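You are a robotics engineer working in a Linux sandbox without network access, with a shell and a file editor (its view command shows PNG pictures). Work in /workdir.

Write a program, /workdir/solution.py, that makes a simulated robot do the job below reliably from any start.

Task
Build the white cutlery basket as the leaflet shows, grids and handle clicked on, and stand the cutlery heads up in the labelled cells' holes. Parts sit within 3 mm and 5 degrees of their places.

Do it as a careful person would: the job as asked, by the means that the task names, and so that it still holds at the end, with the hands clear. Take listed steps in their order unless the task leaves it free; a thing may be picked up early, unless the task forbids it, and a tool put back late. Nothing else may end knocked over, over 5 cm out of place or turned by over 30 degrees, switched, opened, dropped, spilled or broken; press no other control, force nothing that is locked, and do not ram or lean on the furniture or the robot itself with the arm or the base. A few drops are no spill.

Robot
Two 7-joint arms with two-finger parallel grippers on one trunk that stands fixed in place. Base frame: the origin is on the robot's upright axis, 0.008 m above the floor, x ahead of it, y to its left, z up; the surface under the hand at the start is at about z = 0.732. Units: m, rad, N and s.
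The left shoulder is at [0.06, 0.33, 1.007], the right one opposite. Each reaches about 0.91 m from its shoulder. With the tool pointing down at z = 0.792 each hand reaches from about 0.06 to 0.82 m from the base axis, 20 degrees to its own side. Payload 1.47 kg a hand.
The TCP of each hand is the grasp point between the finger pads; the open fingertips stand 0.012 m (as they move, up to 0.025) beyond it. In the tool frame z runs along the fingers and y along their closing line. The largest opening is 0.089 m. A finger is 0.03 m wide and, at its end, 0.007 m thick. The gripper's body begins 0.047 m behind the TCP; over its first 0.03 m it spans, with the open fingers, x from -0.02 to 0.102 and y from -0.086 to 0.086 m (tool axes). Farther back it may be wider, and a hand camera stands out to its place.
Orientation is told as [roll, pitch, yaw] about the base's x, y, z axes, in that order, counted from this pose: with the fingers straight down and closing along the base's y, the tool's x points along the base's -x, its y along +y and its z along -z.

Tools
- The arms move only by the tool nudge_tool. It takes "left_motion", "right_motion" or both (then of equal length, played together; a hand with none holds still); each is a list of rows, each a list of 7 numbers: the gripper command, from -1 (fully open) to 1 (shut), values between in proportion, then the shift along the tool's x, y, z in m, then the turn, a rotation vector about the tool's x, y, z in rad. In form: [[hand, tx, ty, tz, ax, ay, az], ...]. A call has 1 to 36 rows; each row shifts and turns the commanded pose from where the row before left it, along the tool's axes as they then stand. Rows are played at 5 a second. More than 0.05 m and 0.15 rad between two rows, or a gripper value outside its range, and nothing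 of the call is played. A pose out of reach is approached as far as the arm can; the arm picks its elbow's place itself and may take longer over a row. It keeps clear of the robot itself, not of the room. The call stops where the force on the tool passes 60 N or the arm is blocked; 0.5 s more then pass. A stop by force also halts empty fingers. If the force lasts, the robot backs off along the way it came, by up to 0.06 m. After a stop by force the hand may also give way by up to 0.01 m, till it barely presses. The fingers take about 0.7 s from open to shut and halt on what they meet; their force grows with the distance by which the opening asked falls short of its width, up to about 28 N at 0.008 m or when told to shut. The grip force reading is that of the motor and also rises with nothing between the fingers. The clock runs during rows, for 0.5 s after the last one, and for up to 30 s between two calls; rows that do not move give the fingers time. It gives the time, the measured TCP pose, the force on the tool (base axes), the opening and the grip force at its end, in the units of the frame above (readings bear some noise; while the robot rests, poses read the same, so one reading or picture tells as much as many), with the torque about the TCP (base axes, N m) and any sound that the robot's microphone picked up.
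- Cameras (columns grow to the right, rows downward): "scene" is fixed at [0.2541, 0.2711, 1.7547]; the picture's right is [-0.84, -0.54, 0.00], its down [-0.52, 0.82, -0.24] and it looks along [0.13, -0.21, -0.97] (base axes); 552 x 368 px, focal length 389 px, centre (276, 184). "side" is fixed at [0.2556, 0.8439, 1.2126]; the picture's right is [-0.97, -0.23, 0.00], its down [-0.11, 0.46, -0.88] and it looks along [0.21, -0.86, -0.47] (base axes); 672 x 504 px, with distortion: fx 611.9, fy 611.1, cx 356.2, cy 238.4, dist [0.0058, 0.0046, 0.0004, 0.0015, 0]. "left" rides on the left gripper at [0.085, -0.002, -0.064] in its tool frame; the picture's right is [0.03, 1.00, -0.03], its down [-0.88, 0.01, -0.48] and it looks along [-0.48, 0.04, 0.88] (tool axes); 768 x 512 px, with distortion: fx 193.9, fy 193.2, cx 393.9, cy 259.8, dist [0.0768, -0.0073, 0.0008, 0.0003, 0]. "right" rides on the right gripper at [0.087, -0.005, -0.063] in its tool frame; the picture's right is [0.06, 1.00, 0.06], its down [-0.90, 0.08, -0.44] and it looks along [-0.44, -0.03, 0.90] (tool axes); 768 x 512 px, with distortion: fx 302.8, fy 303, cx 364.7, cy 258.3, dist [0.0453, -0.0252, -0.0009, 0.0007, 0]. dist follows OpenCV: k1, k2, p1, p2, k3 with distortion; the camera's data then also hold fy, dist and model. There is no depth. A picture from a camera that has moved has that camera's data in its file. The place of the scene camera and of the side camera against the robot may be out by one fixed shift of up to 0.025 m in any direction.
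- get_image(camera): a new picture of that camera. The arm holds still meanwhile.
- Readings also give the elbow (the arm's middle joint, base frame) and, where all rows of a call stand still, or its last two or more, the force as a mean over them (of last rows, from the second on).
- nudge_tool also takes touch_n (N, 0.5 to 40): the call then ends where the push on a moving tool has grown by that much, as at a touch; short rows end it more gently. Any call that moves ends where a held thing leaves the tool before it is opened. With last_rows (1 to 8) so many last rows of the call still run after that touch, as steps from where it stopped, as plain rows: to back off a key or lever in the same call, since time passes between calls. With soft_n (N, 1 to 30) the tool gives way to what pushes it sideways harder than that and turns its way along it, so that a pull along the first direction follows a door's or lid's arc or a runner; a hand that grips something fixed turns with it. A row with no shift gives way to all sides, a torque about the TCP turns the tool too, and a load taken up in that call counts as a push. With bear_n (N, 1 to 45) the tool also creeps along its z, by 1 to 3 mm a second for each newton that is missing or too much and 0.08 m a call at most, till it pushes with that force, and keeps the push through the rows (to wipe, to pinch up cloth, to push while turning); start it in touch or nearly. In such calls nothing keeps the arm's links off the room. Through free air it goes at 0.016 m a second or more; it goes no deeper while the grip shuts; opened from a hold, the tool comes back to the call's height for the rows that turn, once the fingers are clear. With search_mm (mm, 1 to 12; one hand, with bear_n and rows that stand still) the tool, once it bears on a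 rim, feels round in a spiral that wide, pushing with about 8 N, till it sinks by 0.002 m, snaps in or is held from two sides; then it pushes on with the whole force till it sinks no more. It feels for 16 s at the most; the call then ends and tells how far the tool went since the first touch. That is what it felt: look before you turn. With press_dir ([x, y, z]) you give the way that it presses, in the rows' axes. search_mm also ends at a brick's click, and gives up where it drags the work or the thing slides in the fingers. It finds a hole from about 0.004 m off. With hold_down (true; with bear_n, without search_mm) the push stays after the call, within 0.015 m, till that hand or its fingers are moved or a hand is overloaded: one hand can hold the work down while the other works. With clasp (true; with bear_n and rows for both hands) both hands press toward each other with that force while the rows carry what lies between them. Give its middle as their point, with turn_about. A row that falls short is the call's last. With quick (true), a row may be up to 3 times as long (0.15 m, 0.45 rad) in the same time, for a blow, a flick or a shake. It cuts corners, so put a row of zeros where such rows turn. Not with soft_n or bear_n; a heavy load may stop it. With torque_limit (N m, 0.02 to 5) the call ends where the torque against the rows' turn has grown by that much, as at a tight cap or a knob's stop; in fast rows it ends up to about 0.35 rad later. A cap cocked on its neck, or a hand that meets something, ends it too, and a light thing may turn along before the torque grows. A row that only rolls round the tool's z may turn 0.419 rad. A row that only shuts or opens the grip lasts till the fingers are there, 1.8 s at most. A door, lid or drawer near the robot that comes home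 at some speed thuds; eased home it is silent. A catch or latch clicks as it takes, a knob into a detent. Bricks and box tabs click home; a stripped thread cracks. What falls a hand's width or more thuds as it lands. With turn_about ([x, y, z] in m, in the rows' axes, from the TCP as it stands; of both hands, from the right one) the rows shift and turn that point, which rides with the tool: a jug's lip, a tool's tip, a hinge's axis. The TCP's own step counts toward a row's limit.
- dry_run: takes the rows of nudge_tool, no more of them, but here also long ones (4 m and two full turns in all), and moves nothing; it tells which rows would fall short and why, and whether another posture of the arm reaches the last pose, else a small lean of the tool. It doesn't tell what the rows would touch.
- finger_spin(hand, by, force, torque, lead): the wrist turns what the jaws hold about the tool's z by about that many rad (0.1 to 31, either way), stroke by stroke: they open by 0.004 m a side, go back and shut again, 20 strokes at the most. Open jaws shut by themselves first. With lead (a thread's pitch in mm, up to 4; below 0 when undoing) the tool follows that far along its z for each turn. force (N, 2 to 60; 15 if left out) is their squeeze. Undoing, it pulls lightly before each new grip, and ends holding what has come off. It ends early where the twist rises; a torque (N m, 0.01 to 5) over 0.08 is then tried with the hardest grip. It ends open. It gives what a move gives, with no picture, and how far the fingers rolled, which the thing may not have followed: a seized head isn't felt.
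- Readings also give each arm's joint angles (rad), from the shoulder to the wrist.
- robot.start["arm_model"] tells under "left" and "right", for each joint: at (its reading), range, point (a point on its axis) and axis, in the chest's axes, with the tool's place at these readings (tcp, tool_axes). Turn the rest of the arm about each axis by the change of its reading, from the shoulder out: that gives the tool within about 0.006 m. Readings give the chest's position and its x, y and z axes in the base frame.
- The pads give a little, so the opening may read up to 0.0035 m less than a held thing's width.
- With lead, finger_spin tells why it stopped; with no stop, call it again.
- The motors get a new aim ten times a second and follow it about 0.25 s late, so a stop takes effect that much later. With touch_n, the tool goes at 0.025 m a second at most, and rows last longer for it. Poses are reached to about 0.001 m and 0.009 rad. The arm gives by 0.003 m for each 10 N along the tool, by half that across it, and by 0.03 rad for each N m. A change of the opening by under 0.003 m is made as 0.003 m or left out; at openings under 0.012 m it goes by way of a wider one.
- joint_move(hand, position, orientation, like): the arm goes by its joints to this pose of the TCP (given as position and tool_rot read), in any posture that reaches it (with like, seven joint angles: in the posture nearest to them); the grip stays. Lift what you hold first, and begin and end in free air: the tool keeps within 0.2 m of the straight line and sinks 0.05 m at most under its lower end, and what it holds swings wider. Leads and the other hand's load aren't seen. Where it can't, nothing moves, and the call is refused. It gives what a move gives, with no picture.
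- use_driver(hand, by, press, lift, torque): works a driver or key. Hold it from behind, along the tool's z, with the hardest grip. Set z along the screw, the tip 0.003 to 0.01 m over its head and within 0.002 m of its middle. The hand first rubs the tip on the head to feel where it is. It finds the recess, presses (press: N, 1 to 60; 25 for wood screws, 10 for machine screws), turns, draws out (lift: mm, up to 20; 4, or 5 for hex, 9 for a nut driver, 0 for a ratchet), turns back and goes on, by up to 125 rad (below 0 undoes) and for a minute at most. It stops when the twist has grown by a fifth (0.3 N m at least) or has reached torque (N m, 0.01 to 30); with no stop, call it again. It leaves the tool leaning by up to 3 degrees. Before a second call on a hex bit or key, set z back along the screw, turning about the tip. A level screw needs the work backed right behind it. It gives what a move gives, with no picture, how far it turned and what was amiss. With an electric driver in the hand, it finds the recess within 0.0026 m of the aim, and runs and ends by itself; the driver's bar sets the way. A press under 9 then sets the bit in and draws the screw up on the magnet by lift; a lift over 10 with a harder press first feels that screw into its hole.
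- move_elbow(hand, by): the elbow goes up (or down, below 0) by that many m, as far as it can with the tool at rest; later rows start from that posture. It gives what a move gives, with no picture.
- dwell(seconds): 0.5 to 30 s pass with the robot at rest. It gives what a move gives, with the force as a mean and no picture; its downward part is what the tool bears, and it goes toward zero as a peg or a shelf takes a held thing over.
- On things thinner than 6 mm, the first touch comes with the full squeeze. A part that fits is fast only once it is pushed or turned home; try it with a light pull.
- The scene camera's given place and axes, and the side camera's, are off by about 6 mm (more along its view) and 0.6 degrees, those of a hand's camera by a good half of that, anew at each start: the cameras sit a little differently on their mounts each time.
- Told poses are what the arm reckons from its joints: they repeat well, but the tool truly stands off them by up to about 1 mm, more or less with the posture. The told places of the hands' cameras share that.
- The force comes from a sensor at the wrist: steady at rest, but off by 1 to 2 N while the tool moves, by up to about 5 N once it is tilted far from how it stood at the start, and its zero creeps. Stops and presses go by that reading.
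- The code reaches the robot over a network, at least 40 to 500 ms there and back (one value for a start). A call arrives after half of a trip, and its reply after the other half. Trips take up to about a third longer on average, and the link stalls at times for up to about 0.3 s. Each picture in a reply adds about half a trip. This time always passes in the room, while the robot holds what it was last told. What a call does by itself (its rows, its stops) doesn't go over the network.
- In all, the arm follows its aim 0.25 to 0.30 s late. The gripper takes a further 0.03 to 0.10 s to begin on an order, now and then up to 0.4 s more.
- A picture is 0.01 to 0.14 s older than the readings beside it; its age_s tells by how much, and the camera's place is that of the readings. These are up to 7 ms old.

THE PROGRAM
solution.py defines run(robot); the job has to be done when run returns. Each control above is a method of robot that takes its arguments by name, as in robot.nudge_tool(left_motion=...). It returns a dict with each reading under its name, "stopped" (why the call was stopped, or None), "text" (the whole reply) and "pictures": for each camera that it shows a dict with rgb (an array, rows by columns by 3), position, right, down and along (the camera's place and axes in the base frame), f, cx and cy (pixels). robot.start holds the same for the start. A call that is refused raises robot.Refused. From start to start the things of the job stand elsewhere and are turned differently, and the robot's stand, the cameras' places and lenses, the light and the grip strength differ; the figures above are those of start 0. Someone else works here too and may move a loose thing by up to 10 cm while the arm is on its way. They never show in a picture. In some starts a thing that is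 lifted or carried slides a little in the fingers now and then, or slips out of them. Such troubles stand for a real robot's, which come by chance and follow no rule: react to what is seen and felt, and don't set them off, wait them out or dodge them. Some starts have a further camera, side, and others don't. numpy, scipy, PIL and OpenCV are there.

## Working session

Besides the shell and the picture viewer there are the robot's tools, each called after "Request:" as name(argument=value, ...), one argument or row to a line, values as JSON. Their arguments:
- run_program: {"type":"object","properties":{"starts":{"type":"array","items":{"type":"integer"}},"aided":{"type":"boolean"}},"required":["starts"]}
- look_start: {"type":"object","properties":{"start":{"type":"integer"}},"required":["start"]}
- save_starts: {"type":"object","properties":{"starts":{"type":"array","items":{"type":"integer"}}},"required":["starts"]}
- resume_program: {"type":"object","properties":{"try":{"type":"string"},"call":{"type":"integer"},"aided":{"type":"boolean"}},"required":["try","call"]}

Start 0 reads:
clock: 0.0
left_position: [0.4346, 0.1571, 1.0123]
left_tool_rot: [0.002, 0.002, -0.002]
left_ft_force: [0.0, 0.0, 0.0]
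left_moment: [0.0, 0.0, 0.0]
left_finger_gap: 0.0887
left_gripper_force: 0.1
left_joint angles: [0.866, -0.234, -0.394, 2.136, -0.096, 1.225, -2.63]
left_elbow: [0.062, 0.3589, 1.3033]
right_position: [0.5164, -0.293, 1.0281]
right_tool_rot: [-0.004, 0.0, 0.0]
right_ft_force: [0.0, 0.0, 0.0]
right_moment: [0.0, 0.0, 0.0]
right_finger_gap: 0.0887
right_gripper_force: 0.0
right_joint angles: [1.663, -0.515, -1.312, 1.916, -0.508, 1.396, -2.656]
right_elbow: [0.1228, -0.4579, 1.2689]
chest position: [-0.0001, -0.0001, 1.0071]
chest axes: [[1.0, 0.0002, 0.0], [-0.0002, 1.0, 0.0], [0.0, 0.0, 1.0]]
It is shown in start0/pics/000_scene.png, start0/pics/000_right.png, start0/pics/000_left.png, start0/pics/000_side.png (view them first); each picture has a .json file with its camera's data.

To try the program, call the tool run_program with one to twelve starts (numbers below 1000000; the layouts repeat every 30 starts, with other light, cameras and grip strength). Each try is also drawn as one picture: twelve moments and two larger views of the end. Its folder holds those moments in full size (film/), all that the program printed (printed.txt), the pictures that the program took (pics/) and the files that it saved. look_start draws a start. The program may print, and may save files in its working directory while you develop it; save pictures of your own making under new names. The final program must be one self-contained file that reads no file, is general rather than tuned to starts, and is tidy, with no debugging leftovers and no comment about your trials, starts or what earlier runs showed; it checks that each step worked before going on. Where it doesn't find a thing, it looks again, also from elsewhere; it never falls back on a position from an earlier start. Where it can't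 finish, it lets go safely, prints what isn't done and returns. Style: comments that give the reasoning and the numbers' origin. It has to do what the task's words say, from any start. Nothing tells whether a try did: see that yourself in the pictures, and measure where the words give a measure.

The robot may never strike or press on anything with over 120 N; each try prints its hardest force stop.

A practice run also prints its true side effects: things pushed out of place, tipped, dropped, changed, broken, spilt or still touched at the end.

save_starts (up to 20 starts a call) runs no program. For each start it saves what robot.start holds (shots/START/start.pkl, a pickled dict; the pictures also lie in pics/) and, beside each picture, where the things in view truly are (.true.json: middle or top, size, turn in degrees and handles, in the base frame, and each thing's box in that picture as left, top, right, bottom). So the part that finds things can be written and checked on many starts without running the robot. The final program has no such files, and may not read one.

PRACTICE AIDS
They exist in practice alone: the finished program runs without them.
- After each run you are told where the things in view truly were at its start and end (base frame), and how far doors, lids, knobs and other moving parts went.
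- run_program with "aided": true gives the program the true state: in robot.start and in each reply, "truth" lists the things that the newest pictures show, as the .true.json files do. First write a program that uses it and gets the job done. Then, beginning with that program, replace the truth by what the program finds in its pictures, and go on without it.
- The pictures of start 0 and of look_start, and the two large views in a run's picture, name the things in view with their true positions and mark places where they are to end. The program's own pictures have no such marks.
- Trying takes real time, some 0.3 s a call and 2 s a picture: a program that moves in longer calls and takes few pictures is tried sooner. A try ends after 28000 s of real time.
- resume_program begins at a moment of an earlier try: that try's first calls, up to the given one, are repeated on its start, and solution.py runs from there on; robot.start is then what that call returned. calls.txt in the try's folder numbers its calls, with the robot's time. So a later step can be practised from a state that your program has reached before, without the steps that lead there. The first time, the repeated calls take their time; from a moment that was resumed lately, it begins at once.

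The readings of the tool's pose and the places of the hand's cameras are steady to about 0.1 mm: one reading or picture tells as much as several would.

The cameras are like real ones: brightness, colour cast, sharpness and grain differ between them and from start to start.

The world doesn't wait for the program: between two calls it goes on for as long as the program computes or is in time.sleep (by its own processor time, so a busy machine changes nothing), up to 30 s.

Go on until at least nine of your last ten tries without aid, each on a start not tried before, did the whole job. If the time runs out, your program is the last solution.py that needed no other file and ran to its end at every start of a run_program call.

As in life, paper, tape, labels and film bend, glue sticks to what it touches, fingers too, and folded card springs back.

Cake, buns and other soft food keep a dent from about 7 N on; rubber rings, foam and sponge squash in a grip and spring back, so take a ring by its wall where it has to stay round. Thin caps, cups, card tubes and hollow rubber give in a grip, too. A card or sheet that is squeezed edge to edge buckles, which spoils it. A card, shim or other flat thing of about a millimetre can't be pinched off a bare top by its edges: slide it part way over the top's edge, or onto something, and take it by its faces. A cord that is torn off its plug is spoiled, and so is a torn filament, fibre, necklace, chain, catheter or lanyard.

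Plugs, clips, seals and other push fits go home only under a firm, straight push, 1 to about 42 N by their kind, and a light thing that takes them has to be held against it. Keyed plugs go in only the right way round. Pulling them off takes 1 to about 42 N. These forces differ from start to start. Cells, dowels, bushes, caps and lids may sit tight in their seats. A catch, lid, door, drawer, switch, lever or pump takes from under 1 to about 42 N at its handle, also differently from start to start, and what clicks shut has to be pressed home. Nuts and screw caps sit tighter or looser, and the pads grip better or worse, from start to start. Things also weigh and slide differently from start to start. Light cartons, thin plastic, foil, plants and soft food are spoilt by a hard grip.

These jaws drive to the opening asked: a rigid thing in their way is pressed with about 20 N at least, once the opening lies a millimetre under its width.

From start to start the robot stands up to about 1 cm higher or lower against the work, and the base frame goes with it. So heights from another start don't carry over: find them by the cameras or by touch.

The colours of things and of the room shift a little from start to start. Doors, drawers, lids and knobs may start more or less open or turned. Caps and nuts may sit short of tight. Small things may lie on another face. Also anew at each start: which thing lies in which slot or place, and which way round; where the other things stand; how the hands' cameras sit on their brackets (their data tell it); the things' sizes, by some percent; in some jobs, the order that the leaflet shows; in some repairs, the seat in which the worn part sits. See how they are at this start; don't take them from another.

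```bash
cd /workdir; ls -laR . | head -50; cat start0/pics/*.json; nproc; free -g; python3 -V; pip list 2>/dev/null
```

```text
.:
total 16
drwxr-xr-x  4 agent agent 4096 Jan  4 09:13 .
drwxr-xr-x 22 root  root  4096 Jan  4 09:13 ..
drwxr-xr-x  2 agent agent 4096 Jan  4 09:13 pics
drwxr-xr-x  3 agent agent 4096 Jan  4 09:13 start0

./pics:
total 8
drwxr-xr-x 2 agent agent 4096 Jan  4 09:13 .
drwxr-xr-x 4 agent agent 4096 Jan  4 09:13 ..

./start0:
total 12
drwxr-xr-x 3 agent agent 4096 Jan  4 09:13 .
drwxr-xr-x 4 agent agent 4096 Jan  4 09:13 ..
drwxr-xr-x 2 agent agent 4096 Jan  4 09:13 pics

./start0/pics:
total 1876
drwxr-xr-x 2 agent agent   4096 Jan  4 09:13 .
drwxr-xr-x 3 agent agent   4096 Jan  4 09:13 ..
-rw-r--r-- 1 agent agent    276 Jan  1  1970 000_left.json
-rw-r--r-- 1 agent agent 623061 Jan  1  1970 000_left.png
-rw-r--r-- 1 agent agent    279 Jan  1  1970 000_right.json
-rw-r--r-- 1 agent agent 457331 Jan  1  1970 000_right.png
-rw-r--r-- 1 agent agent    199 Jan  1  1970 000_scene.json
-rw-r--r-- 1 agent agent 332368 Jan  1  1970 000_scene.png
-rw-r--r-- 1 agent agent    276 Jan  1  1970 000_side.json
-rw-r--r-- 1 agent agent 474867 Jan  1  1970 000_side.png
{"position": [0.3499, 0.1551, 1.0772], "right": [-0.0247, 0.9991, 0.0342], "down": [0.8795, 0.0055, 0.4759], "along": [0.4753, 0.0418, -0.8789], "f": 193.9, "cx": 393.9, "cy": 259.8, "fy": 193.2, "dist": [0.0768, -0.0073, 0.0008, 0.0003, 0], "model": "radial", "age_s": 0.028}{"position": [0.4297, -0.2979, 1.0907], "right": [-0.059, 0.9963, -0.0634], "down": [0.8959, 0.0809, 0.4368], "along": [0.4403, -0.0311, -0.8973], "f": 302.8, "cx": 364.7, "cy": 258.3, "fy": 303.0, "dist": [0.0453, -0.0252, -0.0009, 0.0007, 0], "model": "radial", "age_s": 0.025}{"position": [0.2541, 0.2711, 1.7547], "right": [-0.8432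, -0.5376, 0.0], "down": [-0.5213, 0.8177, -0.2441], "along": [0.1312, -0.2059, -0.9697], "f": 389.2, "cx": 276.0, "cy": 184.0, "age_s": 0.078}{"position": [0.2556, 0.8439, 1.2126], "right": [-0.9726, -0.2325, 0.0], "down": [-0.1093, 0.4575, -0.8825], "along": [0.2051, -0.8583, -0.4703], "f": 611.9, "cx": 356.2, "cy": 238.4, "fy": 611.1, "dist": [0.0058, 0.0046, 0.0004, 0.0015, 0], "model": "radial", "age_s": 0.104}2
               total        used        free      shared  buff/cache   available
Mem:               3           0           3           0           0           3
Swap:              0           0           0
Python 3.13.15
```

View /workdir/start0/pics/000_scene.png

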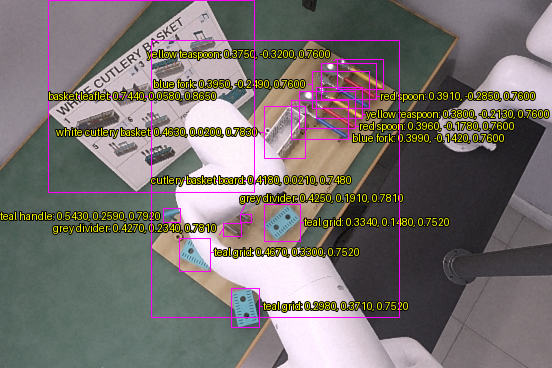

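View /workdir/start0/pics/000_right.png

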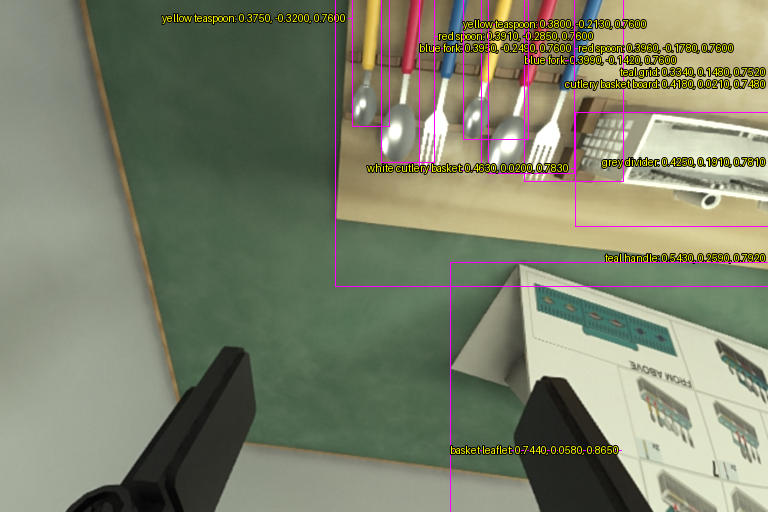

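View /workdir/start0/pics/000_left.png

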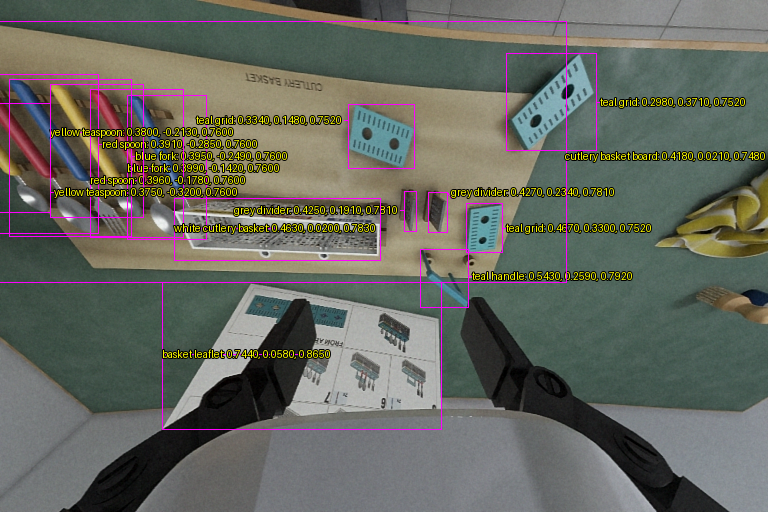

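View /workdir/start0/pics/000_side.png

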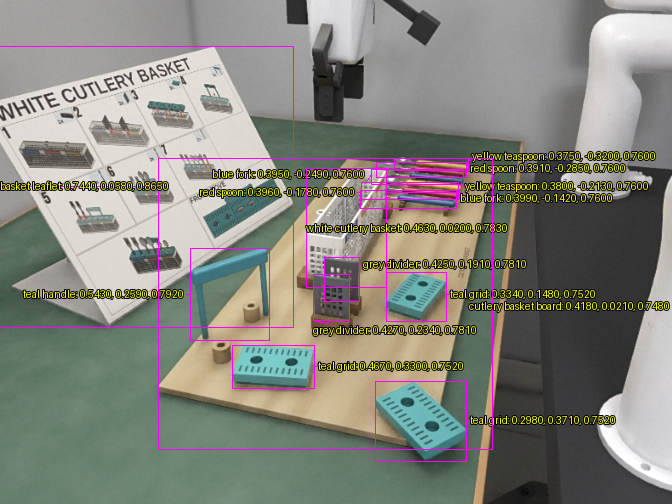

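Request:
save_starts(
  starts=[0,1,2,3,4,5,6,7,8,9,10,11,12,13,14,15,16,17,18,19],
)

```text
shots/0: start.pkl, pics/000_scene.true.json, pics/000_right.true.json, pics/000_left.true.json, pics/000_side.true.json
shots/1: start.pkl, pics/000_scene.true.json, pics/000_right.true.json, pics/000_left.true.json, pics/000_side.true.json
shots/2: start.pkl, pics/000_scene.true.json, pics/000_right.true.json, pics/000_left.true.json, pics/000_side.true.json
shots/3: start.pkl, pics/000_scene.true.json, pics/000_right.true.json, pics/000_left.true.json, pics/000_side.true.json
shots/4: start.pkl, pics/000_scene.true.json, pics/000_right.true.json, pics/000_left.true.json, pics/000_side.true.json
shots/5: start.pkl, pics/000_scene.true.json, pics/000_right.true.json, pics/000_left.true.json, pics/000_side.true.json
shots/6: start.pkl, pics/000_scene.true.json, pics/000_right.true.json, pics/000_left.true.json, pics/000_side.true.json
shots/7: start.pkl, pics/000_scene.true.json, pics/000_right.true.json, pics/000_left.true.json, pics/000_side.true.json
shots/8: start.pkl, pics/000_scene.true.json, pics/000_right.true.json, pics/000_left.true.json, pics/000_side.true.json
shots/9: start.pkl, pics/000_scene.true.json, pics/000_right.true.json, pics/000_left.true.json, pics/000_side.true.json
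shots/10: start.pkl, pics/000_scene.true.json, pics/000_right.true.json, pics/000_left.true.json, pics/000_side.true.json
shots/11: start.pkl, pics/000_scene.true.json, pics/000_right.true.json, pics/000_left.true.json, pics/000_side.true.json
shots/12: start.pkl, pics/000_scene.true.json, pics/000_right.true.json, pics/000_left.true.json, pics/000_side.true.json
shots/13: start.pkl, pics/000_scene.true.json, pics/000_right.true.json, pics/000_left.true.json, pics/000_side.true.json
shots/14: start.pkl, pics/000_scene.true.json, pics/000_right.true.json, pics/000_left.true.json, pics/000_side.true.json
shots/15: start.pkl, pics/000_scene.true.json, pics/000_right.true.json, pics/000_left.true.json, pics/000_side.true.json
shots/16: start.pkl, pics/000_scene.true.json, pics/000_right.true.json, pics/000_left.true.json, pics/000_side.true.json
shots/17: start.pkl, pics/000_scene.true.json, pics/000_right.true.json, pics/000_left.true.json, pics/000_side.true.json
shots/18: start.pkl, pics/000_scene.true.json, pics/000_right.true.json, pics/000_left.true.json, pics/000_side.true.json
shots/19: start.pkl, pics/000_scene.true.json, pics/000_right.true.json, pics/000_left.true.json, pics/000_side.true.json
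```

Request:
save_starts(
  starts=[20,21,22,23,24,25,26,27,28,29],
)

```text
shots/20: start.pkl, pics/000_scene.true.json, pics/000_right.true.json, pics/000_left.true.json, pics/000_side.true.json
shots/21: start.pkl, pics/000_scene.true.json, pics/000_right.true.json, pics/000_left.true.json, pics/000_side.true.json
shots/22: start.pkl, pics/000_scene.true.json, pics/000_right.true.json, pics/000_left.true.json, pics/000_side.true.json
shots/23: start.pkl, pics/000_scene.true.json, pics/000_right.true.json, pics/000_left.true.json, pics/000_side.true.json
shots/24: start.pkl, pics/000_scene.true.json, pics/000_right.true.json, pics/000_left.true.json, pics/000_side.true.json
shots/25: start.pkl, pics/000_scene.true.json, pics/000_right.true.json, pics/000_left.true.json, pics/000_side.true.json
shots/26: start.pkl, pics/000_scene.true.json, pics/000_right.true.json, pics/000_left.true.json, pics/000_side.true.json
shots/27: start.pkl, pics/000_scene.true.json, pics/000_right.true.json, pics/000_left.true.json, pics/000_side.true.json
shots/28: start.pkl, pics/000_scene.true.json, pics/000_right.true.json, pics/000_left.true.json, pics/000_side.true.json
shots/29: start.pkl, pics/000_scene.true.json, pics/000_right.true.json, pics/000_left.true.json, pics/000_side.true.json
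```

```bash
cd /workdir; ls shots/0 shots/0/pics; cat shots/0/pics/000_scene.true.json; echo; python3 -c "
import pickle
d=pickle.load(open('shots/0/start.pkl','rb'))
for k,v in d.items():
    if k!='pictures': print(k,':',v)
for k,v in d['pictures'].items(): print(k,{a:(b if a!='rgb' else b.shape) for a,b in v.items()})
"; python3 -c "
import cv2,scipy,numpy,PIL;print(cv2.__version__,scipy.__version__,numpy.__version__,PIL.__version__)
import importlib
for m in ['matplotlib','torch','sklearn','numba','skimage']:
    try: importlib.import_module(m); print(m,'ok')
    except Exception as e: print(m,'no')"; which gcc g++
```

```text
shots/0:
pics
start.pkl

shots/0/pics:
000_left.json
000_left.png
000_left.true.json
000_right.json
000_right.png
000_right.true.json
000_scene.json
000_scene.png
000_scene.true.json
000_side.json
000_side.png
000_side.true.json
{"time_s": 0.0, "things": [{"name": "grey divider", "centre": [0.427, 0.234, 0.781], "size": [0.004, 0.044, 0.075], "yaw": -92.0, "tilt": 2, "foot_top_z": [0.744, 0.819], "box": [223, 223, 241, 236]}, {"name": "grey divider", "centre": [0.425, 0.191, 0.781], "size": [0.004, 0.044, 0.075], "yaw": -92.0, "tilt": 2, "foot_top_z": [0.744, 0.819], "box": [240, 214, 251, 222]}, {"name": "blue fork", "centre": [0.399, -0.142, 0.76], "size": [0.022, 0.011, 0.181], "yaw": -92.0, "tilt": 90, "foot_top_z": [0.755, 0.766], "box": [291, 100, 348, 139]}, {"name": "blue fork", "centre": [0.395, -0.249, 0.76], "size": [0.022, 0.011, 0.181], "yaw": -92.0, "tilt": 90, "foot_top_z": [0.755, 0.766], "box": [312, 71, 369, 108]}, {"name": "red spoon", "centre": [0.391, -0.285, 0.76], "size": [0.034, 0.011, 0.177], "yaw": -92.0, "tilt": 90, "foot_top_z": [0.755, 0.766], "box": [321, 63, 376, 99]}, {"name": "red spoon", "centre": [0.396, -0.178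, 0.76], "size": [0.034, 0.011, 0.177], "yaw": -92.0, "tilt": 90, "foot_top_z": [0.755, 0.766], "box": [299, 91, 355, 128]}, {"name": "yellow teaspoon", "centre": [0.38, -0.213, 0.76], "size": [0.023, 0.011, 0.148], "yaw": -92.0, "tilt": 90, "foot_top_z": [0.755, 0.766], "box": [316, 87, 362, 118]}, {"name": "yellow teaspoon", "centre": [0.375, -0.32, 0.76], "size": [0.023, 0.011, 0.148], "yaw": -92.0, "tilt": 90, "foot_top_z": [0.755, 0.766], "box": [337, 59, 383, 89]}, {"name": "teal grid", "centre": [0.298, 0.371, 0.752], "size": [0.082, 0.051, 0.017], "yaw": 136.0, "tilt": 0, "foot_top_z": [0.744, 0.76], "box": [231, 288, 259, 327]}, {"name": "teal grid", "centre": [0.334, 0.148, 0.752], "size": [0.082, 0.051, 0.017], "yaw": 74.0, "tilt": 0, "foot_top_z": [0.744, 0.76], "box": [264, 204, 300, 241]}, {"name": "teal grid", "centre": [0.467, 0.33, 0.752], "size": [0.082, 0.051, 0.017], "yaw": 8.0, "tilt": 0, "foot_top_z": [0.744, 0.76], "box": [179, 238, 210, 271]}, {"name": "teal handle", "centre": [0.543, 0.259, 0.792], "size": [0.096, 0.011, 0.097], "yaw": 50.0, "tilt": 0, "foot_top_z": [0.744, 0.84], "box": [163, 208, 180, 222]}, {"name": "white cutlery basket", "centre": [0.463, 0.02, 0.783], "size": [0.251, 0.065, 0.08], "yaw": -92.0, "tilt": 0, "foot_top_z": [0.744, 0.823], "box": [264, 106, 305, 158]}, {"name": "cutlery basket board", "centre": [0.418, 0.021, 0.748], "size": [0.732, 0.3, 0.032], "yaw": -92.0, "tilt": 0, "foot_top_z": [0.732, 0.764], "box": [151, 40, 399, 317]}, {"name": "basket leaflet", "centre": [0.744, 0.058, 0.865], "size": [0.42, 0.193, 0.265], "yaw": -105.0, "tilt": 0, "foot_top_z": [0.732, 0.998], "box": [48, 0, 254, 192]}]}
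stopped : None
text : clock: 0.0
left_position: [0.4346, 0.1571, 1.0123]
left_tool_rot: [0.002, 0.002, -0.002]
left_ft_force: [0.0, 0.0, 0.0]
left_moment: [0.0, 0.0, 0.0]
left_finger_gap: 0.0887
left_gripper_force: 0.1
left_joint angles: [0.866, -0.234, -0.394, 2.136, -0.096, 1.225, -2.63]
left_elbow: [0.062, 0.3589, 1.3033]
right_position: [0.5164, -0.293, 1.0281]
right_tool_rot: [-0.004, 0.0, 0.0]
right_ft_force: [0.0, 0.0, 0.0]
right_moment: [0.0, 0.0, 0.0]
right_finger_gap: 0.0887
right_gripper_force: 0.0
right_joint angles: [1.663, -0.515, -1.312, 1.916, -0.508, 1.396, -2.656]
right_elbow: [0.1228, -0.4579, 1.2689]
chest position: [-0.0001, -0.0001, 1.0071]
chest axes: [[1.0, 0.0002, 0.0], [-0.0002, 1.0, 0.0], [0.0, 0.0, 1.0]]
clock : 0.0
left_position : [0.4346, 0.1571, 1.0123]
left_tool_rot : [0.002, 0.002, -0.002]
left_ft_force : [0.0, 0.0, 0.0]
left_moment : [0.0, 0.0, 0.0]
left_finger_gap : 0.0887
left_gripper_force : 0.1
left_joint angles : [0.866, -0.234, -0.394, 2.136, -0.096, 1.225, -2.63]
left_elbow : [0.062, 0.3589, 1.3033]
right_position : [0.5164, -0.293, 1.0281]
right_tool_rot : [-0.004, 0.0, 0.0]
right_ft_force : [0.0, 0.0, 0.0]
right_moment : [0.0, 0.0, 0.0]
right_finger_gap : 0.0887
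right_gripper_force : 0.0
right_joint angles : [1.663, -0.515, -1.312, 1.916, -0.508, 1.396, -2.656]
right_elbow : [0.1228, -0.4579, 1.2689]
chest position : [-0.0001, -0.0001, 1.0071]
chest axes : [[1.0, 0.0002, 0.0], [-0.0002, 1.0, 0.0], [0.0, 0.0, 1.0]]
arm_model : {'left': {'at': [0.86568, -0.23387, -0.39375, 2.13663, -0.09529, 1.2247, -2.63021], 'range': [[-3.05433, 3.05433], [-2.02458, 2.05949], [-3.05433, 3.05433], [-0.05236, 3.15905], [-3.05433, 3.05433], [-1.65806, 3.10669], [-3.05433, 3.05433]], 'point': [[0.06, 0.33, 0.0], [0.06, 0.33, 0.0], [0.016, 0.3817, 0.285], [0.0619, 0.3589, 0.2963], [0.3688, 0.194, 0.2521], [0.3688, 0.194, 0.2521], [0.4348, 0.1568, 0.1549]], 'axis': [[0.0, 0.0, -1.0], [0.7615, 0.6482, 0.0], [0.1502, -0.1765, -0.9728], [0.4613, 0.8828, -0.0889], [-0.8187, 0.4622, 0.3408], [0.4918, 0.8707, 0.0005], [0.0011, -0.0013, 1.0]], 'slides': [False, False, False, False, False, False, False], 'tcp': [0.4347, 0.157, 0.0051], 'tool_axes': [[-1.0, 0.0027, 0.0011], [0.0027, 1.0, 0.0013], [-0.0011, 0.0013, -1.0]]}, 'right': {'at': [1.664, -0.51574, -1.31249, 1.91585, -0.50824, 1.39574, -2.65604], 'range': [[-3.05433, 3.05433], [-2.02458, 2.05949], [-3.05433, 3.05433], [-0.05236, 3.15905], [-3.05433, 3.05433], [-1.65806, 3.10669], [-3.05433, 3.05433]], 'point': [[0.06, -0.33, 0.0], [0.06, -0.33, 0.0], [0.0734, -0.4739, 0.2549], [0.1229, -0.4575, 0.2615], [0.4492, -0.328, 0.2681], [0.4492, -0.328, 0.2681], [0.5164, -0.2928, 0.1709]], 'axis': [[0.0, 0.0, 1.0], [-0.9957, -0.093, 0.0], [0.0459, -0.491, 0.8699], [-0.3326, 0.8136, 0.4768], [0.8709, 0.459, -0.1757], [-0.4667, 0.8844, -0.0027], [-0.0002, -0.0031, -1.0]], 'slides': [False, False, False, False, False, False, False], 'tcp': [0.5164, -0.2933, 0.0211], 'tool_axes': [[-1.0, 0.0001, 0.0002], [0.0001,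 1.0, -0.0031], [-0.0002, -0.0031, -1.0]]}}
scene {'position': array([0.2541, 0.2711, 1.7547]), 'right': array([-0.8432, -0.5376,  0.    ]), 'down': array([-0.5213,  0.8177, -0.2441]), 'along': array([ 0.1312, -0.2059, -0.9697]), 'f': 389.2, 'cx': 276.0, 'cy': 184.0, 'age_s': 0.078, 'rgb': (368, 552, 3)}
right {'position': array([ 0.4297, -0.2979,  1.0907]), 'right': array([-0.059 ,  0.9963, -0.0634]), 'down': array([0.8959, 0.0809, 0.4368]), 'along': array([ 0.4403, -0.0311, -0.8973]), 'f': 302.8, 'cx': 364.7, 'cy': 258.3, 'fy': 303.0, 'dist': array([ 0.0453, -0.0252, -0.0009,  0.0007,  0.    ]), 'model': 'radial', 'age_s': 0.025, 'rgb': (512, 768, 3)}
left {'position': array([0.3499, 0.1551, 1.0772]), 'right': array([-0.0247,  0.9991,  0.0342]), 'down': array([0.8795, 0.0055, 0.4759]), 'along': array([ 0.4753,  0.0418, -0.8789]), 'f': 193.9, 'cx': 393.9, 'cy': 259.8, 'fy': 193.2, 'dist': array([ 0.0768, -0.0073,  0.0008,  0.0003,  0.    ]), 'model': 'radial', 'age_s': 0.028, 'rgb': (512, 768, 3)}
side {'position': array([0.2556, 0.8439, 1.2126]), 'right': array([-0.9726, -0.2325,  0.    ]), 'down': array([-0.1093,  0.4575, -0.8825]), 'along': array([ 0.2051, -0.8583, -0.4703]), 'f': 611.9, 'cx': 356.2, 'cy': 238.4, 'fy': 611.1, 'dist': array([0.0058, 0.0046, 0.0004, 0.0015, 0.    ]), 'model': 'radial', 'age_s': 0.104, 'rgb': (504, 672, 3)}
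4.12.0 1.16.1 2.3.5 12.3.0
matplotlib no
torch no
sklearn no
numba no
skimage nowhich: no gcc in (/usr/local/sbin:/usr/local/bin:/usr/sbin:/usr/bin:/sbin:/bin)
which: no g++ in (/usr/local/sbin:/usr/local/bin:/usr/sbin:/usr/bin:/sbin:/bin)
```

```bash
cd /workdir; cat > dump.py <<'E'
import pickle,json,glob
import numpy as np
for s in range(30):
    d=pickle.load(open(f'shots/{s}/start.pkl','rb'))
    T={}
    for f in glob.glob(f'shots/{s}/pics/*.true.json'):
        for t in json.load(open(f))['things']:
            T[(t['name'],tuple(t.get('centre',t.get('top',[]))))]=t
    print('==',s,d['left_position'],d['right_position'],{k:(v['rgb'].shape[:2],v['f']) for k,v in d['pictures'].items()}, d['pictures']['scene']['position'])
    for k in sorted(T):
        t=T[k]
        if s<4 or not any(w in k[0] for w in ['fork','spoon']):
          print('  ',t['name'],t.get('centre'),t['size'],t['yaw'],t.get('tilt'),t.get('foot_top_z'),{a:b for a,b in t.items() if a not in('name','centre','size','yaw','tilt','foot_top_z','box')})
E
python3 dump.py | head -150
```

```text
== 0 [0.4346, 0.1571, 1.0123] [0.5164, -0.293, 1.0281] {'scene': ((368, 552), 389.2), 'right': ((512, 768), 302.8), 'left': ((512, 768), 193.9), 'side': ((504, 672), 611.9)} [0.2541 0.2711 1.7547]
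   basket leaflet [0.744, 0.058, 0.865] [0.42, 0.193, 0.265] -105.0 0 [0.732, 0.998] {}
   blue fork [0.395, -0.249, 0.76] [0.022, 0.011, 0.181] -92.0 90 [0.755, 0.766] {}
   blue fork [0.399, -0.142, 0.76] [0.022, 0.011, 0.181] -92.0 90 [0.755, 0.766] {}
   cutlery basket board [0.418, 0.021, 0.748] [0.732, 0.3, 0.032] -92.0 0 [0.732, 0.764] {}
   grey divider [0.425, 0.191, 0.781] [0.004, 0.044, 0.075] -92.0 2 [0.744, 0.819] {}
   grey divider [0.427, 0.234, 0.781] [0.004, 0.044, 0.075] -92.0 2 [0.744, 0.819] {}
   red spoon [0.391, -0.285, 0.76] [0.034, 0.011, 0.177] -92.0 90 [0.755, 0.766] {}
   red spoon [0.396, -0.178, 0.76] [0.034, 0.011, 0.177] -92.0 90 [0.755, 0.766] {}
   teal grid [0.298, 0.371, 0.752] [0.082, 0.051, 0.017] 136.0 0 [0.744, 0.76] {}
   teal grid [0.334, 0.148, 0.752] [0.082, 0.051, 0.017] 74.0 0 [0.744, 0.76] {}
   teal grid [0.467, 0.33, 0.752] [0.082, 0.051, 0.017] 8.0 0 [0.744, 0.76] {}
   teal handle [0.543, 0.259, 0.792] [0.096, 0.011, 0.097] 50.0 0 [0.744, 0.84] {}
   white cutlery basket [0.463, 0.02, 0.783] [0.251, 0.065, 0.08] -92.0 0 [0.744, 0.823] {}
   yellow teaspoon [0.375, -0.32, 0.76] [0.023, 0.011, 0.148] -92.0 90 [0.755, 0.766] {}
   yellow teaspoon [0.38, -0.213, 0.76] [0.023, 0.011, 0.148] -92.0 90 [0.755, 0.766] {}
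== 1 [0.4642, 0.1772, 1.0431] [0.4403, -0.2435, 1.0361] {'scene': ((368, 552), 463.8), 'right': ((512, 768), 258.3), 'left': ((512, 768), 318.5), 'side': ((504, 672), 561.0)} [ 0.2849 -0.097   1.7766]
   blue fork [0.662, -0.167, 0.771] [0.021, 0.011, 0.18] -83.0 90 [0.766, 0.776] {}
   blue fork [0.676, -0.272, 0.771] [0.021, 0.011, 0.18] -83.0 90 [0.766, 0.776] {}
   cutlery basket board [0.654, -0.004, 0.759] [0.726, 0.298, 0.032] -83.0 0 [0.743, 0.775] {}
   grey divider [0.627, 0.205, 0.792] [0.004, 0.044, 0.074] -83.0 2 [0.755, 0.829] {}
   grey divider [0.632, 0.163, 0.792] [0.004, 0.044, 0.074] -83.0 2 [0.755, 0.829] {}
   red spoon [0.665, -0.202, 0.771] [0.033, 0.011, 0.176] -83.0 90 [0.766, 0.777] {}
   red spoon [0.679, -0.308, 0.771] [0.033, 0.011, 0.176] -83.0 90 [0.766, 0.777] {}
   teal grid [0.468, 0.248, 0.762] [0.081, 0.05, 0.017] -173.0 16 [0.743, 0.782] {}
   teal grid [0.512, 0.038, 0.763] [0.081, 0.05, 0.017] 85.0 0 [0.755, 0.771] {}
   teal grid [0.606, 0.281, 0.763] [0.081, 0.05, 0.017] -169.0 0 [0.755, 0.771] {}
   teal handle [0.717, 0.25, 0.802] [0.095, 0.011, 0.096] 149.0 0 [0.755, 0.85] {}
   white cutlery basket [0.698, 0.002, 0.794] [0.248, 0.064, 0.079] -83.0 0 [0.755, 0.834] {}
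   yellow teaspoon [0.655, -0.239, 0.771] [0.023, 0.011, 0.147] -83.0 90 [0.766, 0.776] {}
   yellow teaspoon [0.669, -0.345, 0.771] [0.023, 0.011, 0.147] -83.0 90 [0.766, 0.776] {}
== 2 [0.3631, 0.1462, 1.0814] [0.4243, -0.1843, 1.0068] {'scene': ((368, 552), 384.7), 'right': ((512, 768), 243.9), 'left': ((512, 768), 197.6), 'side': ((504, 672), 594.1)} [0.4204 0.0987 1.747 ]
   basket leaflet [0.71, 0.101, 0.863] [0.42, 0.193, 0.265] -95.0 0 [0.73, 0.996] {}
   blue fork [0.39, -0.101, 0.759] [0.022, 0.011, 0.183] -89.0 90 [0.753, 0.764] {}
   blue fork [0.392, -0.21, 0.759] [0.022, 0.011, 0.183] -89.0 90 [0.753, 0.764] {}
   cutlery basket board [0.399, 0.065, 0.747] [0.741, 0.304, 0.032] -89.0 0 [0.73, 0.763] {}
   grey divider [0.395, 0.28, 0.78] [0.004, 0.045, 0.076] -89.0 2 [0.742, 0.818] {}
   grey divider [0.396, 0.237, 0.78] [0.004, 0.045, 0.076] -89.0 2 [0.742, 0.818] {}
   red spoon [0.388, -0.138, 0.759] [0.034, 0.011, 0.18] -89.0 90 [0.753, 0.764] {}
   red spoon [0.39, -0.246, 0.759] [0.034, 0.011, 0.18] -89.0 90 [0.753, 0.764] {}
   teal grid [0.299, 0.193, 0.75] [0.083, 0.051, 0.017] 96.0 0 [0.742, 0.759] {}
   teal grid [0.312, 0.299, 0.75] [0.083, 0.051, 0.017] 117.0 0 [0.742, 0.759] {}
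   teal grid [0.418, 0.34, 0.75] [0.083, 0.051, 0.017] -75.0 0 [0.742, 0.759] {}
   teal handle [0.503, 0.315, 0.791] [0.097, 0.011, 0.098] 112.0 0 [0.742, 0.84] {}
   white cutlery basket [0.444, 0.066, 0.782] [0.254, 0.066, 0.081] -89.0 0 [0.742, 0.823] {}
   yellow teaspoon [0.374, -0.174, 0.759] [0.024, 0.011, 0.15] -89.0 90 [0.753, 0.764] {}
   yellow teaspoon [0.376, -0.282, 0.759] [0.024, 0.011, 0.15] -89.0 90 [0.753, 0.764] {}
== 3 [0.4158, 0.203, 1.0149] [0.4092, -0.2163, 1.0309] {'scene': ((368, 552), 467.5), 'right': ((512, 768), 266.9), 'left': ((512, 768), 243.0), 'side': ((504, 672), 637.6)} [0.0316 0.0222 1.7483]
   basket leaflet [0.744, 0.015, 0.863] [0.42, 0.193, 0.265] -83.0 0 [0.73, 0.996] {}
   blue fork [0.435, -0.111, 0.759] [0.023, 0.011, 0.19] -85.0 90 [0.754, 0.765] {}
   blue fork [0.444, -0.222, 0.759] [0.023, 0.011, 0.19] -85.0 90 [0.754, 0.765] {}
   cutlery basket board [0.434, 0.062, 0.747] [0.766, 0.314, 0.033] -85.0 0 [0.73, 0.764] {}
   grey divider [0.416, 0.282, 0.781] [0.004, 0.046, 0.079] -85.0 0 [0.742, 0.821] {}
   grey divider [0.42, 0.239, 0.781] [0.004, 0.046, 0.079] -85.0 2 [0.742, 0.821] {}
   red spoon [0.436, -0.148, 0.759] [0.035, 0.011, 0.186] -85.0 90 [0.754, 0.765] {}
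   red spoon [0.445, -0.26, 0.759] [0.035, 0.011, 0.186] -85.0 90 [0.754, 0.765] {}
   teal grid [0.305, -0.006, 0.751] [0.086, 0.053, 0.018] 128.0 0 [0.742, 0.76] {}
   teal grid [0.318, 0.407, 0.751] [0.086, 0.053, 0.018] -84.0 0 [0.742, 0.76] {}
   teal grid [0.415, 0.42, 0.751] [0.086, 0.053, 0.018] 39.0 0 [0.742, 0.76] {}
   teal handle [0.52, 0.358, 0.793] [0.101, 0.012, 0.101] -176.0 0 [0.742, 0.843] {}
   white cutlery basket [0.481, 0.066, 0.784] [0.262, 0.068, 0.084] -85.0 0 [0.742, 0.826] {}
   yellow teaspoon [0.424, -0.186, 0.759] [0.025, 0.011, 0.155] -85.0 90 [0.754, 0.765] {}
   yellow teaspoon [0.447, -0.299, 0.759] [0.025, 0.011, 0.155] -86.0 90 [0.754, 0.765] {}
== 4 [0.438, 0.1493, 1.0534] [0.2665, -0.5392, 1.034] {'scene': ((368, 552), 494.4), 'right': ((512, 768), 246.7), 'left': ((512, 768), 215.1), 'side': ((504, 672), 703.0)} [ 0.4391 -0.2728  1.9021]
   cutlery basket board [0.666, 0.033, 0.753] [0.745, 0.306, 0.032] -79.0 0 [0.737, 0.769] {}
   grey divider [0.624, 0.245, 0.786] [0.004, 0.045, 0.076] -79.0 2 [0.748, 0.825] {}
   grey divider [0.632, 0.203, 0.786] [0.004, 0.045, 0.076] -79.0 2 [0.748, 0.825] {}
   teal grid [0.517, 0.03, 0.757] [0.083, 0.052, 0.017] 67.0 0 [0.748, 0.765] {}
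   teal grid [0.531, 0.24, 0.757] [0.083, 0.052, 0.017] 124.0 0 [0.748, 0.765] {}
   teal grid [0.622, 0.346, 0.757] [0.083, 0.052, 0.017] -73.0 0 [0.748, 0.765] {}
   teal handle [0.69, 0.311, 0.797] [0.098, 0.011, 0.098] -69.0 0 [0.748, 0.846] {}
   white cutlery basket [0.71, 0.042, 0.789] [0.255, 0.066, 0.081] -79.0 0 [0.748, 0.829] {}
== 5 [0.3477, 0.6089, 1.0997] [0.4386, -0.1479, 1.0277] {'scene': ((368, 552), 453.1), 'right': ((512, 768), 264.5), 'left': ((512, 768), 283.3), 'side': ((504, 672), 703.0)} [0.3349 0.411  1.8459]
   cutlery basket board [0.648, 0.037, 0.753] [0.763, 0.313, 0.033] -97.0 0 [0.737, 0.77] {}
   grey divider [0.67, 0.213, 0.788] [0.004, 0.046, 0.078] -97.0 2 [0.748, 0.827] {}
   grey divider [0.675, 0.257, 0.788] [0.004, 0.046, 0.078] -97.0 2 [0.748, 0.827] {}
   teal grid [0.515, 0.215, 0.757] [0.086, 0.053, 0.018] -95.0 0 [0.749, 0.766] {}
   teal grid [0.576, 0.345, 0.757] [0.086, 0.053, 0.018] 43.0 0 [0.749, 0.766] {}
   teal grid [0.722, 0.39, 0.757] [0.086, 0.053, 0.018] 157.0 0 [0.749, 0.766] {}
   teal handle [0.764, 0.309, 0.799] [0.1, 0.012, 0.101] 160.0 0 [0.749, 0.849] {}
   white cutlery basket [0.695, 0.032, 0.79] [0.261, 0.068, 0.083] -97.0 0 [0.749, 0.832] {}
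== 6 [0.4281, 0.1751, 1.0225] [0.3539, -0.1675, 1.1228] {'scene': ((368, 552), 374.5), 'right': ((512, 768), 317.3), 'left': ((512, 768), 209.7), 'side': ((504, 672), 668.9)} [0.5397 0.156  1.8011]
   basket leaflet [0.814, 0.124, 0.877] [0.42, 0.193, 0.265] -83.0 0 [0.744, 1.01] {}
   cutlery basket board [0.515, 0.052, 0.761] [0.759, 0.312, 0.033] -90.0 0 [0.744, 0.778] {}
   grey divider [0.514, 0.228, 0.795] [0.004, 0.046, 0.078] -90.0 2 [0.756, 0.834] {}
   grey divider [0.514, 0.272, 0.795] [0.004, 0.046, 0.078] -90.0 2 [0.756, 0.834] {}
   teal grid [0.395, 0.067, 0.765] [0.085, 0.053, 0.018] 159.0 0 [0.756, 0.774] {}
   teal grid [0.451, 0.321, 0.765] [0.085, 0.053, 0.018] -49.0 0 [0.756, 0.774] {}
   teal grid [0.555, 0.41, 0.765] [0.085, 0.053, 0.018] 32.0 0 [0.756, 0.774] {}
   teal handle [0.62, 0.342, 0.806] [0.1, 0.012, 0.1] 152.0 0 [0.756, 0.856] {}
   white cutlery basket [0.562, 0.052, 0.798] [0.26, 0.067, 0.083] -90.0 0 [0.756, 0.839] {}
== 7 [0.431, 0.1702, 1.0401] [0.4321, -0.1671, 1.0301] {'scene': ((368, 552), 352.9), 'right': ((512, 768), 195.9), 'left': ((512, 768), 196.4), 'side': ((504, 672), 696.0)} [0.4403 0.3027 1.7721]
   cutlery basket board [0.51, 0.022, 0.762] [0.722, 0.296, 0.031] -94.0 0 [0.746, 0.777] {}
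   grey divider [0.523, 0.189, 0.794] [0.004, 0.044, 0.074] -94.0 2 [0.757, 0.831] {}
   grey divider [0.529, 0.217, 0.794] [0.004, 0.044, 0.074] -98.0 3 [0.757, 0.831] {}
   teal grid [0.413, 0.253, 0.765] [0.081, 0.05, 0.017] 106.0 0 [0.757, 0.774] {}
   teal grid [0.422, 0.407, 0.762] [0.081, 0.05, 0.017] 103.0 11 [0.745, 0.779] {}
   teal grid [0.552, 0.316, 0.765] [0.081, 0.05, 0.017] 66.0 0 [0.757, 0.774] {}
   teal handle [0.622, 0.27, 0.805] [0.095, 0.011, 0.095] -134.0 0 [0.757, 0.852] {}
   white cutlery basket [0.554, 0.018, 0.796] [0.247, 0.064, 0.079] -94.0 0 [0.757, 0.836] {}
== 8 [0.3726, 0.1201, 1.0809] [0.3785, -0.2661, 1.0913] {'scene': ((368, 552), 395.8), 'right': ((512, 768), 288.1), 'left': ((512, 768), 254.7), 'side': ((504, 672), 675.6)} [ 0.4656 -0.032   1.7696]
   cutlery basket board [0.42, -0.029, 0.75] [0.728, 0.298, 0.032] -94.0 0 [0.734, 0.766] {}
   grey divider [0.432, 0.14, 0.783] [0.004, 0.044, 0.075] -94.0 2 [0.745, 0.82] {}
   grey divider [0.435, 0.181, 0.783] [0.004, 0.044, 0.075] -94.0 2 [0.745, 0.82] {}
   teal grid [0.29, 0.119, 0.754] [0.082, 0.05, 0.017] -66.0 0 [0.745, 0.762] {}
   teal grid [0.364, 0.314, 0.754] [0.082, 0.05, 0.017] -175.0 0 [0.745, 0.762] {}
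   teal grid [0.471, 0.289, 0.754] [0.082, 0.05, 0.017] 166.0 0 [0.745, 0.762] {}
   teal handle [0.525, 0.224, 0.793] [0.096, 0.011, 0.096] -179.0 0 [0.745, 0.841] {}
   white cutlery basket [0.464, -0.032, 0.785] [0.249, 0.064, 0.079] -94.0 0 [0.745, 0.825] {}
== 9 [0.3515, 0.6047, 1.1278] [0.2762, -0.5288, 1.1055] {'scene': ((368, 552), 488.3), 'right': ((512, 768), 184.2), 'left': ((512, 768), 214.9), 'side': ((504, 672), 689.1)} [0.3549 0.2235 2.0315]
   grey divider [0.648, 0.264, 0.794] [0.004, 0.047, 0.079] -64.0 0 [0.754, 0.833] {}
   grey divider [0.663, 0.242, 0.794] [0.004, 0.047, 0.079] -79.0 2 [0.754, 0.833] {}
   teal grid [0.509, 0.426, 0.762] [0.086, 0.053, 0.018] 167.0 18 [0.741, 0.783] {}
   teal grid [0.557, 0.081, 0.763] [0.086, 0.053, 0.018] 107.0 0 [0.754, 0.772] {}
   teal grid [0.662, 0.437, 0.763] [0.086, 0.053, 0.018] 152.0 0 [0.754, 0.772] {}
   teal handle [0.74, 0.378, 0.805] [0.101, 0.012, 0.102] -120.0 0 [0.754, 0.856] {}
== 10 [0.4345, 0.1591, 1.0252] [0.4024, -0.2285, 1.0403] {'scene': ((368, 552), 363.9), 'right': ((512, 768), 301.1), 'left': ((512, 768), 233.7), 'side': ((504, 672), 682.3)} [0.5856 0.1852 1.7652]
   cutlery basket board [0.502, -0.03, 0.752] [0.758, 0.311, 0.033] -94.0 0 [0.736, 0.769] {}
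   grey divider [0.516, 0.146, 0.786] [0.004, 0.046, 0.078] -94.0 2 [0.747, 0.825] {}
   grey divider [0.519, 0.19, 0.786] [0.004, 0.046, 0.078] -94.0 2 [0.747, 0.825] {}
   teal grid [0.396, 0.272, 0.756] [0.085, 0.053, 0.018] -139.0 0 [0.747, 0.765] {}
   teal grid [0.417, 0.103, 0.756] [0.085, 0.053, 0.018] 124.0 0 [0.747, 0.765] {}
   teal grid [0.508, 0.329, 0.756] [0.085, 0.053, 0.018] -114.0 0 [0.747, 0.765] {}
   teal handle [0.625, 0.213, 0.797] [0.1, 0.012, 0.1] 116.0 0 [0.747, 0.847] {}
   white cutlery basket [0.548, -0.033, 0.789] [0.26, 0.067, 0.083] -94.0 0 [0.747, 0.83] {}
== 11 [0.3543, 0.2977, 1.1281] [0.4896, -0.0576, 1.0298] {'scene': ((368, 552), 487.9), 'right': ((512, 768), 265.0), 'left': ((512, 768), 234.4), 'side': ((504, 672), 605.3)} [0.0818 0.0733 1.7704]
   basket leaflet [0.764, 0.115, 0.876] [0.42, 0.193, 0.265] -79.0 0 [0.743, 1.008] {}
   cutlery basket board [0.459, 0.139, 0.76] [0.775, 0.318, 0.034] -85.0 0 [0.743, 0.777] {}
   grey divider [0.44, 0.363, 0.795] [0.004, 0.047, 0.079] -85.0 2 [0.755, 0.834] {}
   grey divider [0.444, 0.319, 0.795] [0.004, 0.047, 0.079] -85.0 2 [0.755, 0.834] {}
   teal grid [0.302, 0.285, 0.764] [0.087, 0.054, 0.018] -83.0 0 [0.755, 0.773] {}
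   teal grid [0.327, 0.494, 0.764] [0.087, 0.054, 0.018] 131.0 0 [0.755, 0.773] {}
   teal grid [0.46, 0.433, 0.764] [0.087, 0.054, 0.018] -9.0 0 [0.755, 0.773] {}
   teal handle [0.563, 0.408, 0.806] [0.102, 0.012, 0.102] -118.0 0 [0.755, 0.857] {}
   white cutlery basket [0.506, 0.144, 0.797] [0.265, 0.069, 0.084] -85.0 0 [0.755, 0.839] {}
== 12 [0.3628, 0.1461, 1.0945] [0.3576, -0.1602, 1.1032] {'scene': ((368, 552), 505.5), 'right': ((512, 768), 280.2), 'left': ((512, 768), 234.8), 'side': ((504, 672), 621.3)} [0.3988 0.0505 1.806 ]
   grey divider [0.571, 0.145, 0.778] [0.004, 0.044, 0.074] -86.0 3 [0.741, 0.815] {}
   grey divider [0.583, 0.19, 0.778] [0.004, 0.044, 0.074] -86.0 2 [0.741, 0.815] {}
   teal grid [0.452, 0.297, 0.75] [0.081, 0.05, 0.017] -52.0 0 [0.741, 0.758] {}
   teal grid [0.462, 0.025, 0.75] [0.081, 0.05, 0.017] -99.0 0 [0.741, 0.758] {}
   teal grid [0.584, 0.333, 0.75] [0.081, 0.05, 0.017] 124.0 0 [0.741, 0.758] {}
   teal handle [0.674, 0.223, 0.789] [0.095, 0.011, 0.095] 151.0 0 [0.741, 0.837] {}
== 13 [0.451, 0.1036, 1.0204] [0.3962, -0.2398, 1.1143] {'scene': ((368, 552), 486.8), 'right': ((512, 768), 191.5), 'left': ((512, 768), 229.1), 'side': ((504, 672), 597.7)} [ 0.3947 -0.1775  1.7711]
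   cutlery basket board [0.626, -0.068, 0.758] [0.734, 0.301, 0.032] -93.0 0 [0.742, 0.774] {}
   grey divider [0.634, 0.102, 0.791] [0.004, 0.044, 0.075] -93.0 2 [0.753, 0.829] {}
   grey divider [0.636, 0.145, 0.791] [0.004, 0.044, 0.075] -93.0 2 [0.753, 0.829] {}
   teal grid [0.51, 0.146, 0.762] [0.082, 0.051, 0.017] 139.0 0 [0.753, 0.77] {}
   teal grid [0.642, 0.232, 0.762] [0.082, 0.051, 0.017] 116.0 0 [0.753, 0.77] {}
   teal grid [0.651, 0.328, 0.753] [0.082, 0.051, 0.017] 167.0 7 [0.742, 0.765] {}
   teal handle [0.734, 0.206, 0.802] [0.096, 0.011, 0.097] 45.0 0 [0.753, 0.85] {}Traceback (most recent call last):
  File "/workdir/dump.py", line 13, in <module>
    print('  ',t['name'],t.get('centre'),t['size'],t['yaw'],t.get('tilt'),t.get('foot_top_z'),{a:b for a,b in t.items() if a not in('name','centre','size','yaw','tilt','foot_top_z','box')})
                                         ~^^^^^^^^
KeyError: 'size'
Exception ignored on flushing sys.stdout:
BrokenPipeError: [Errno 32] Broken pipe
```

```bash
cd /workdir; mkdir -p v; python3 -c "
from PIL import Image
im=Image.open('shots/0/pics/000_side.png'); im.resize((2016,1512),Image.LANCZOS).crop((0,100,1600,1450)).save('v/a.png')
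"
```

```text
(no output)
```

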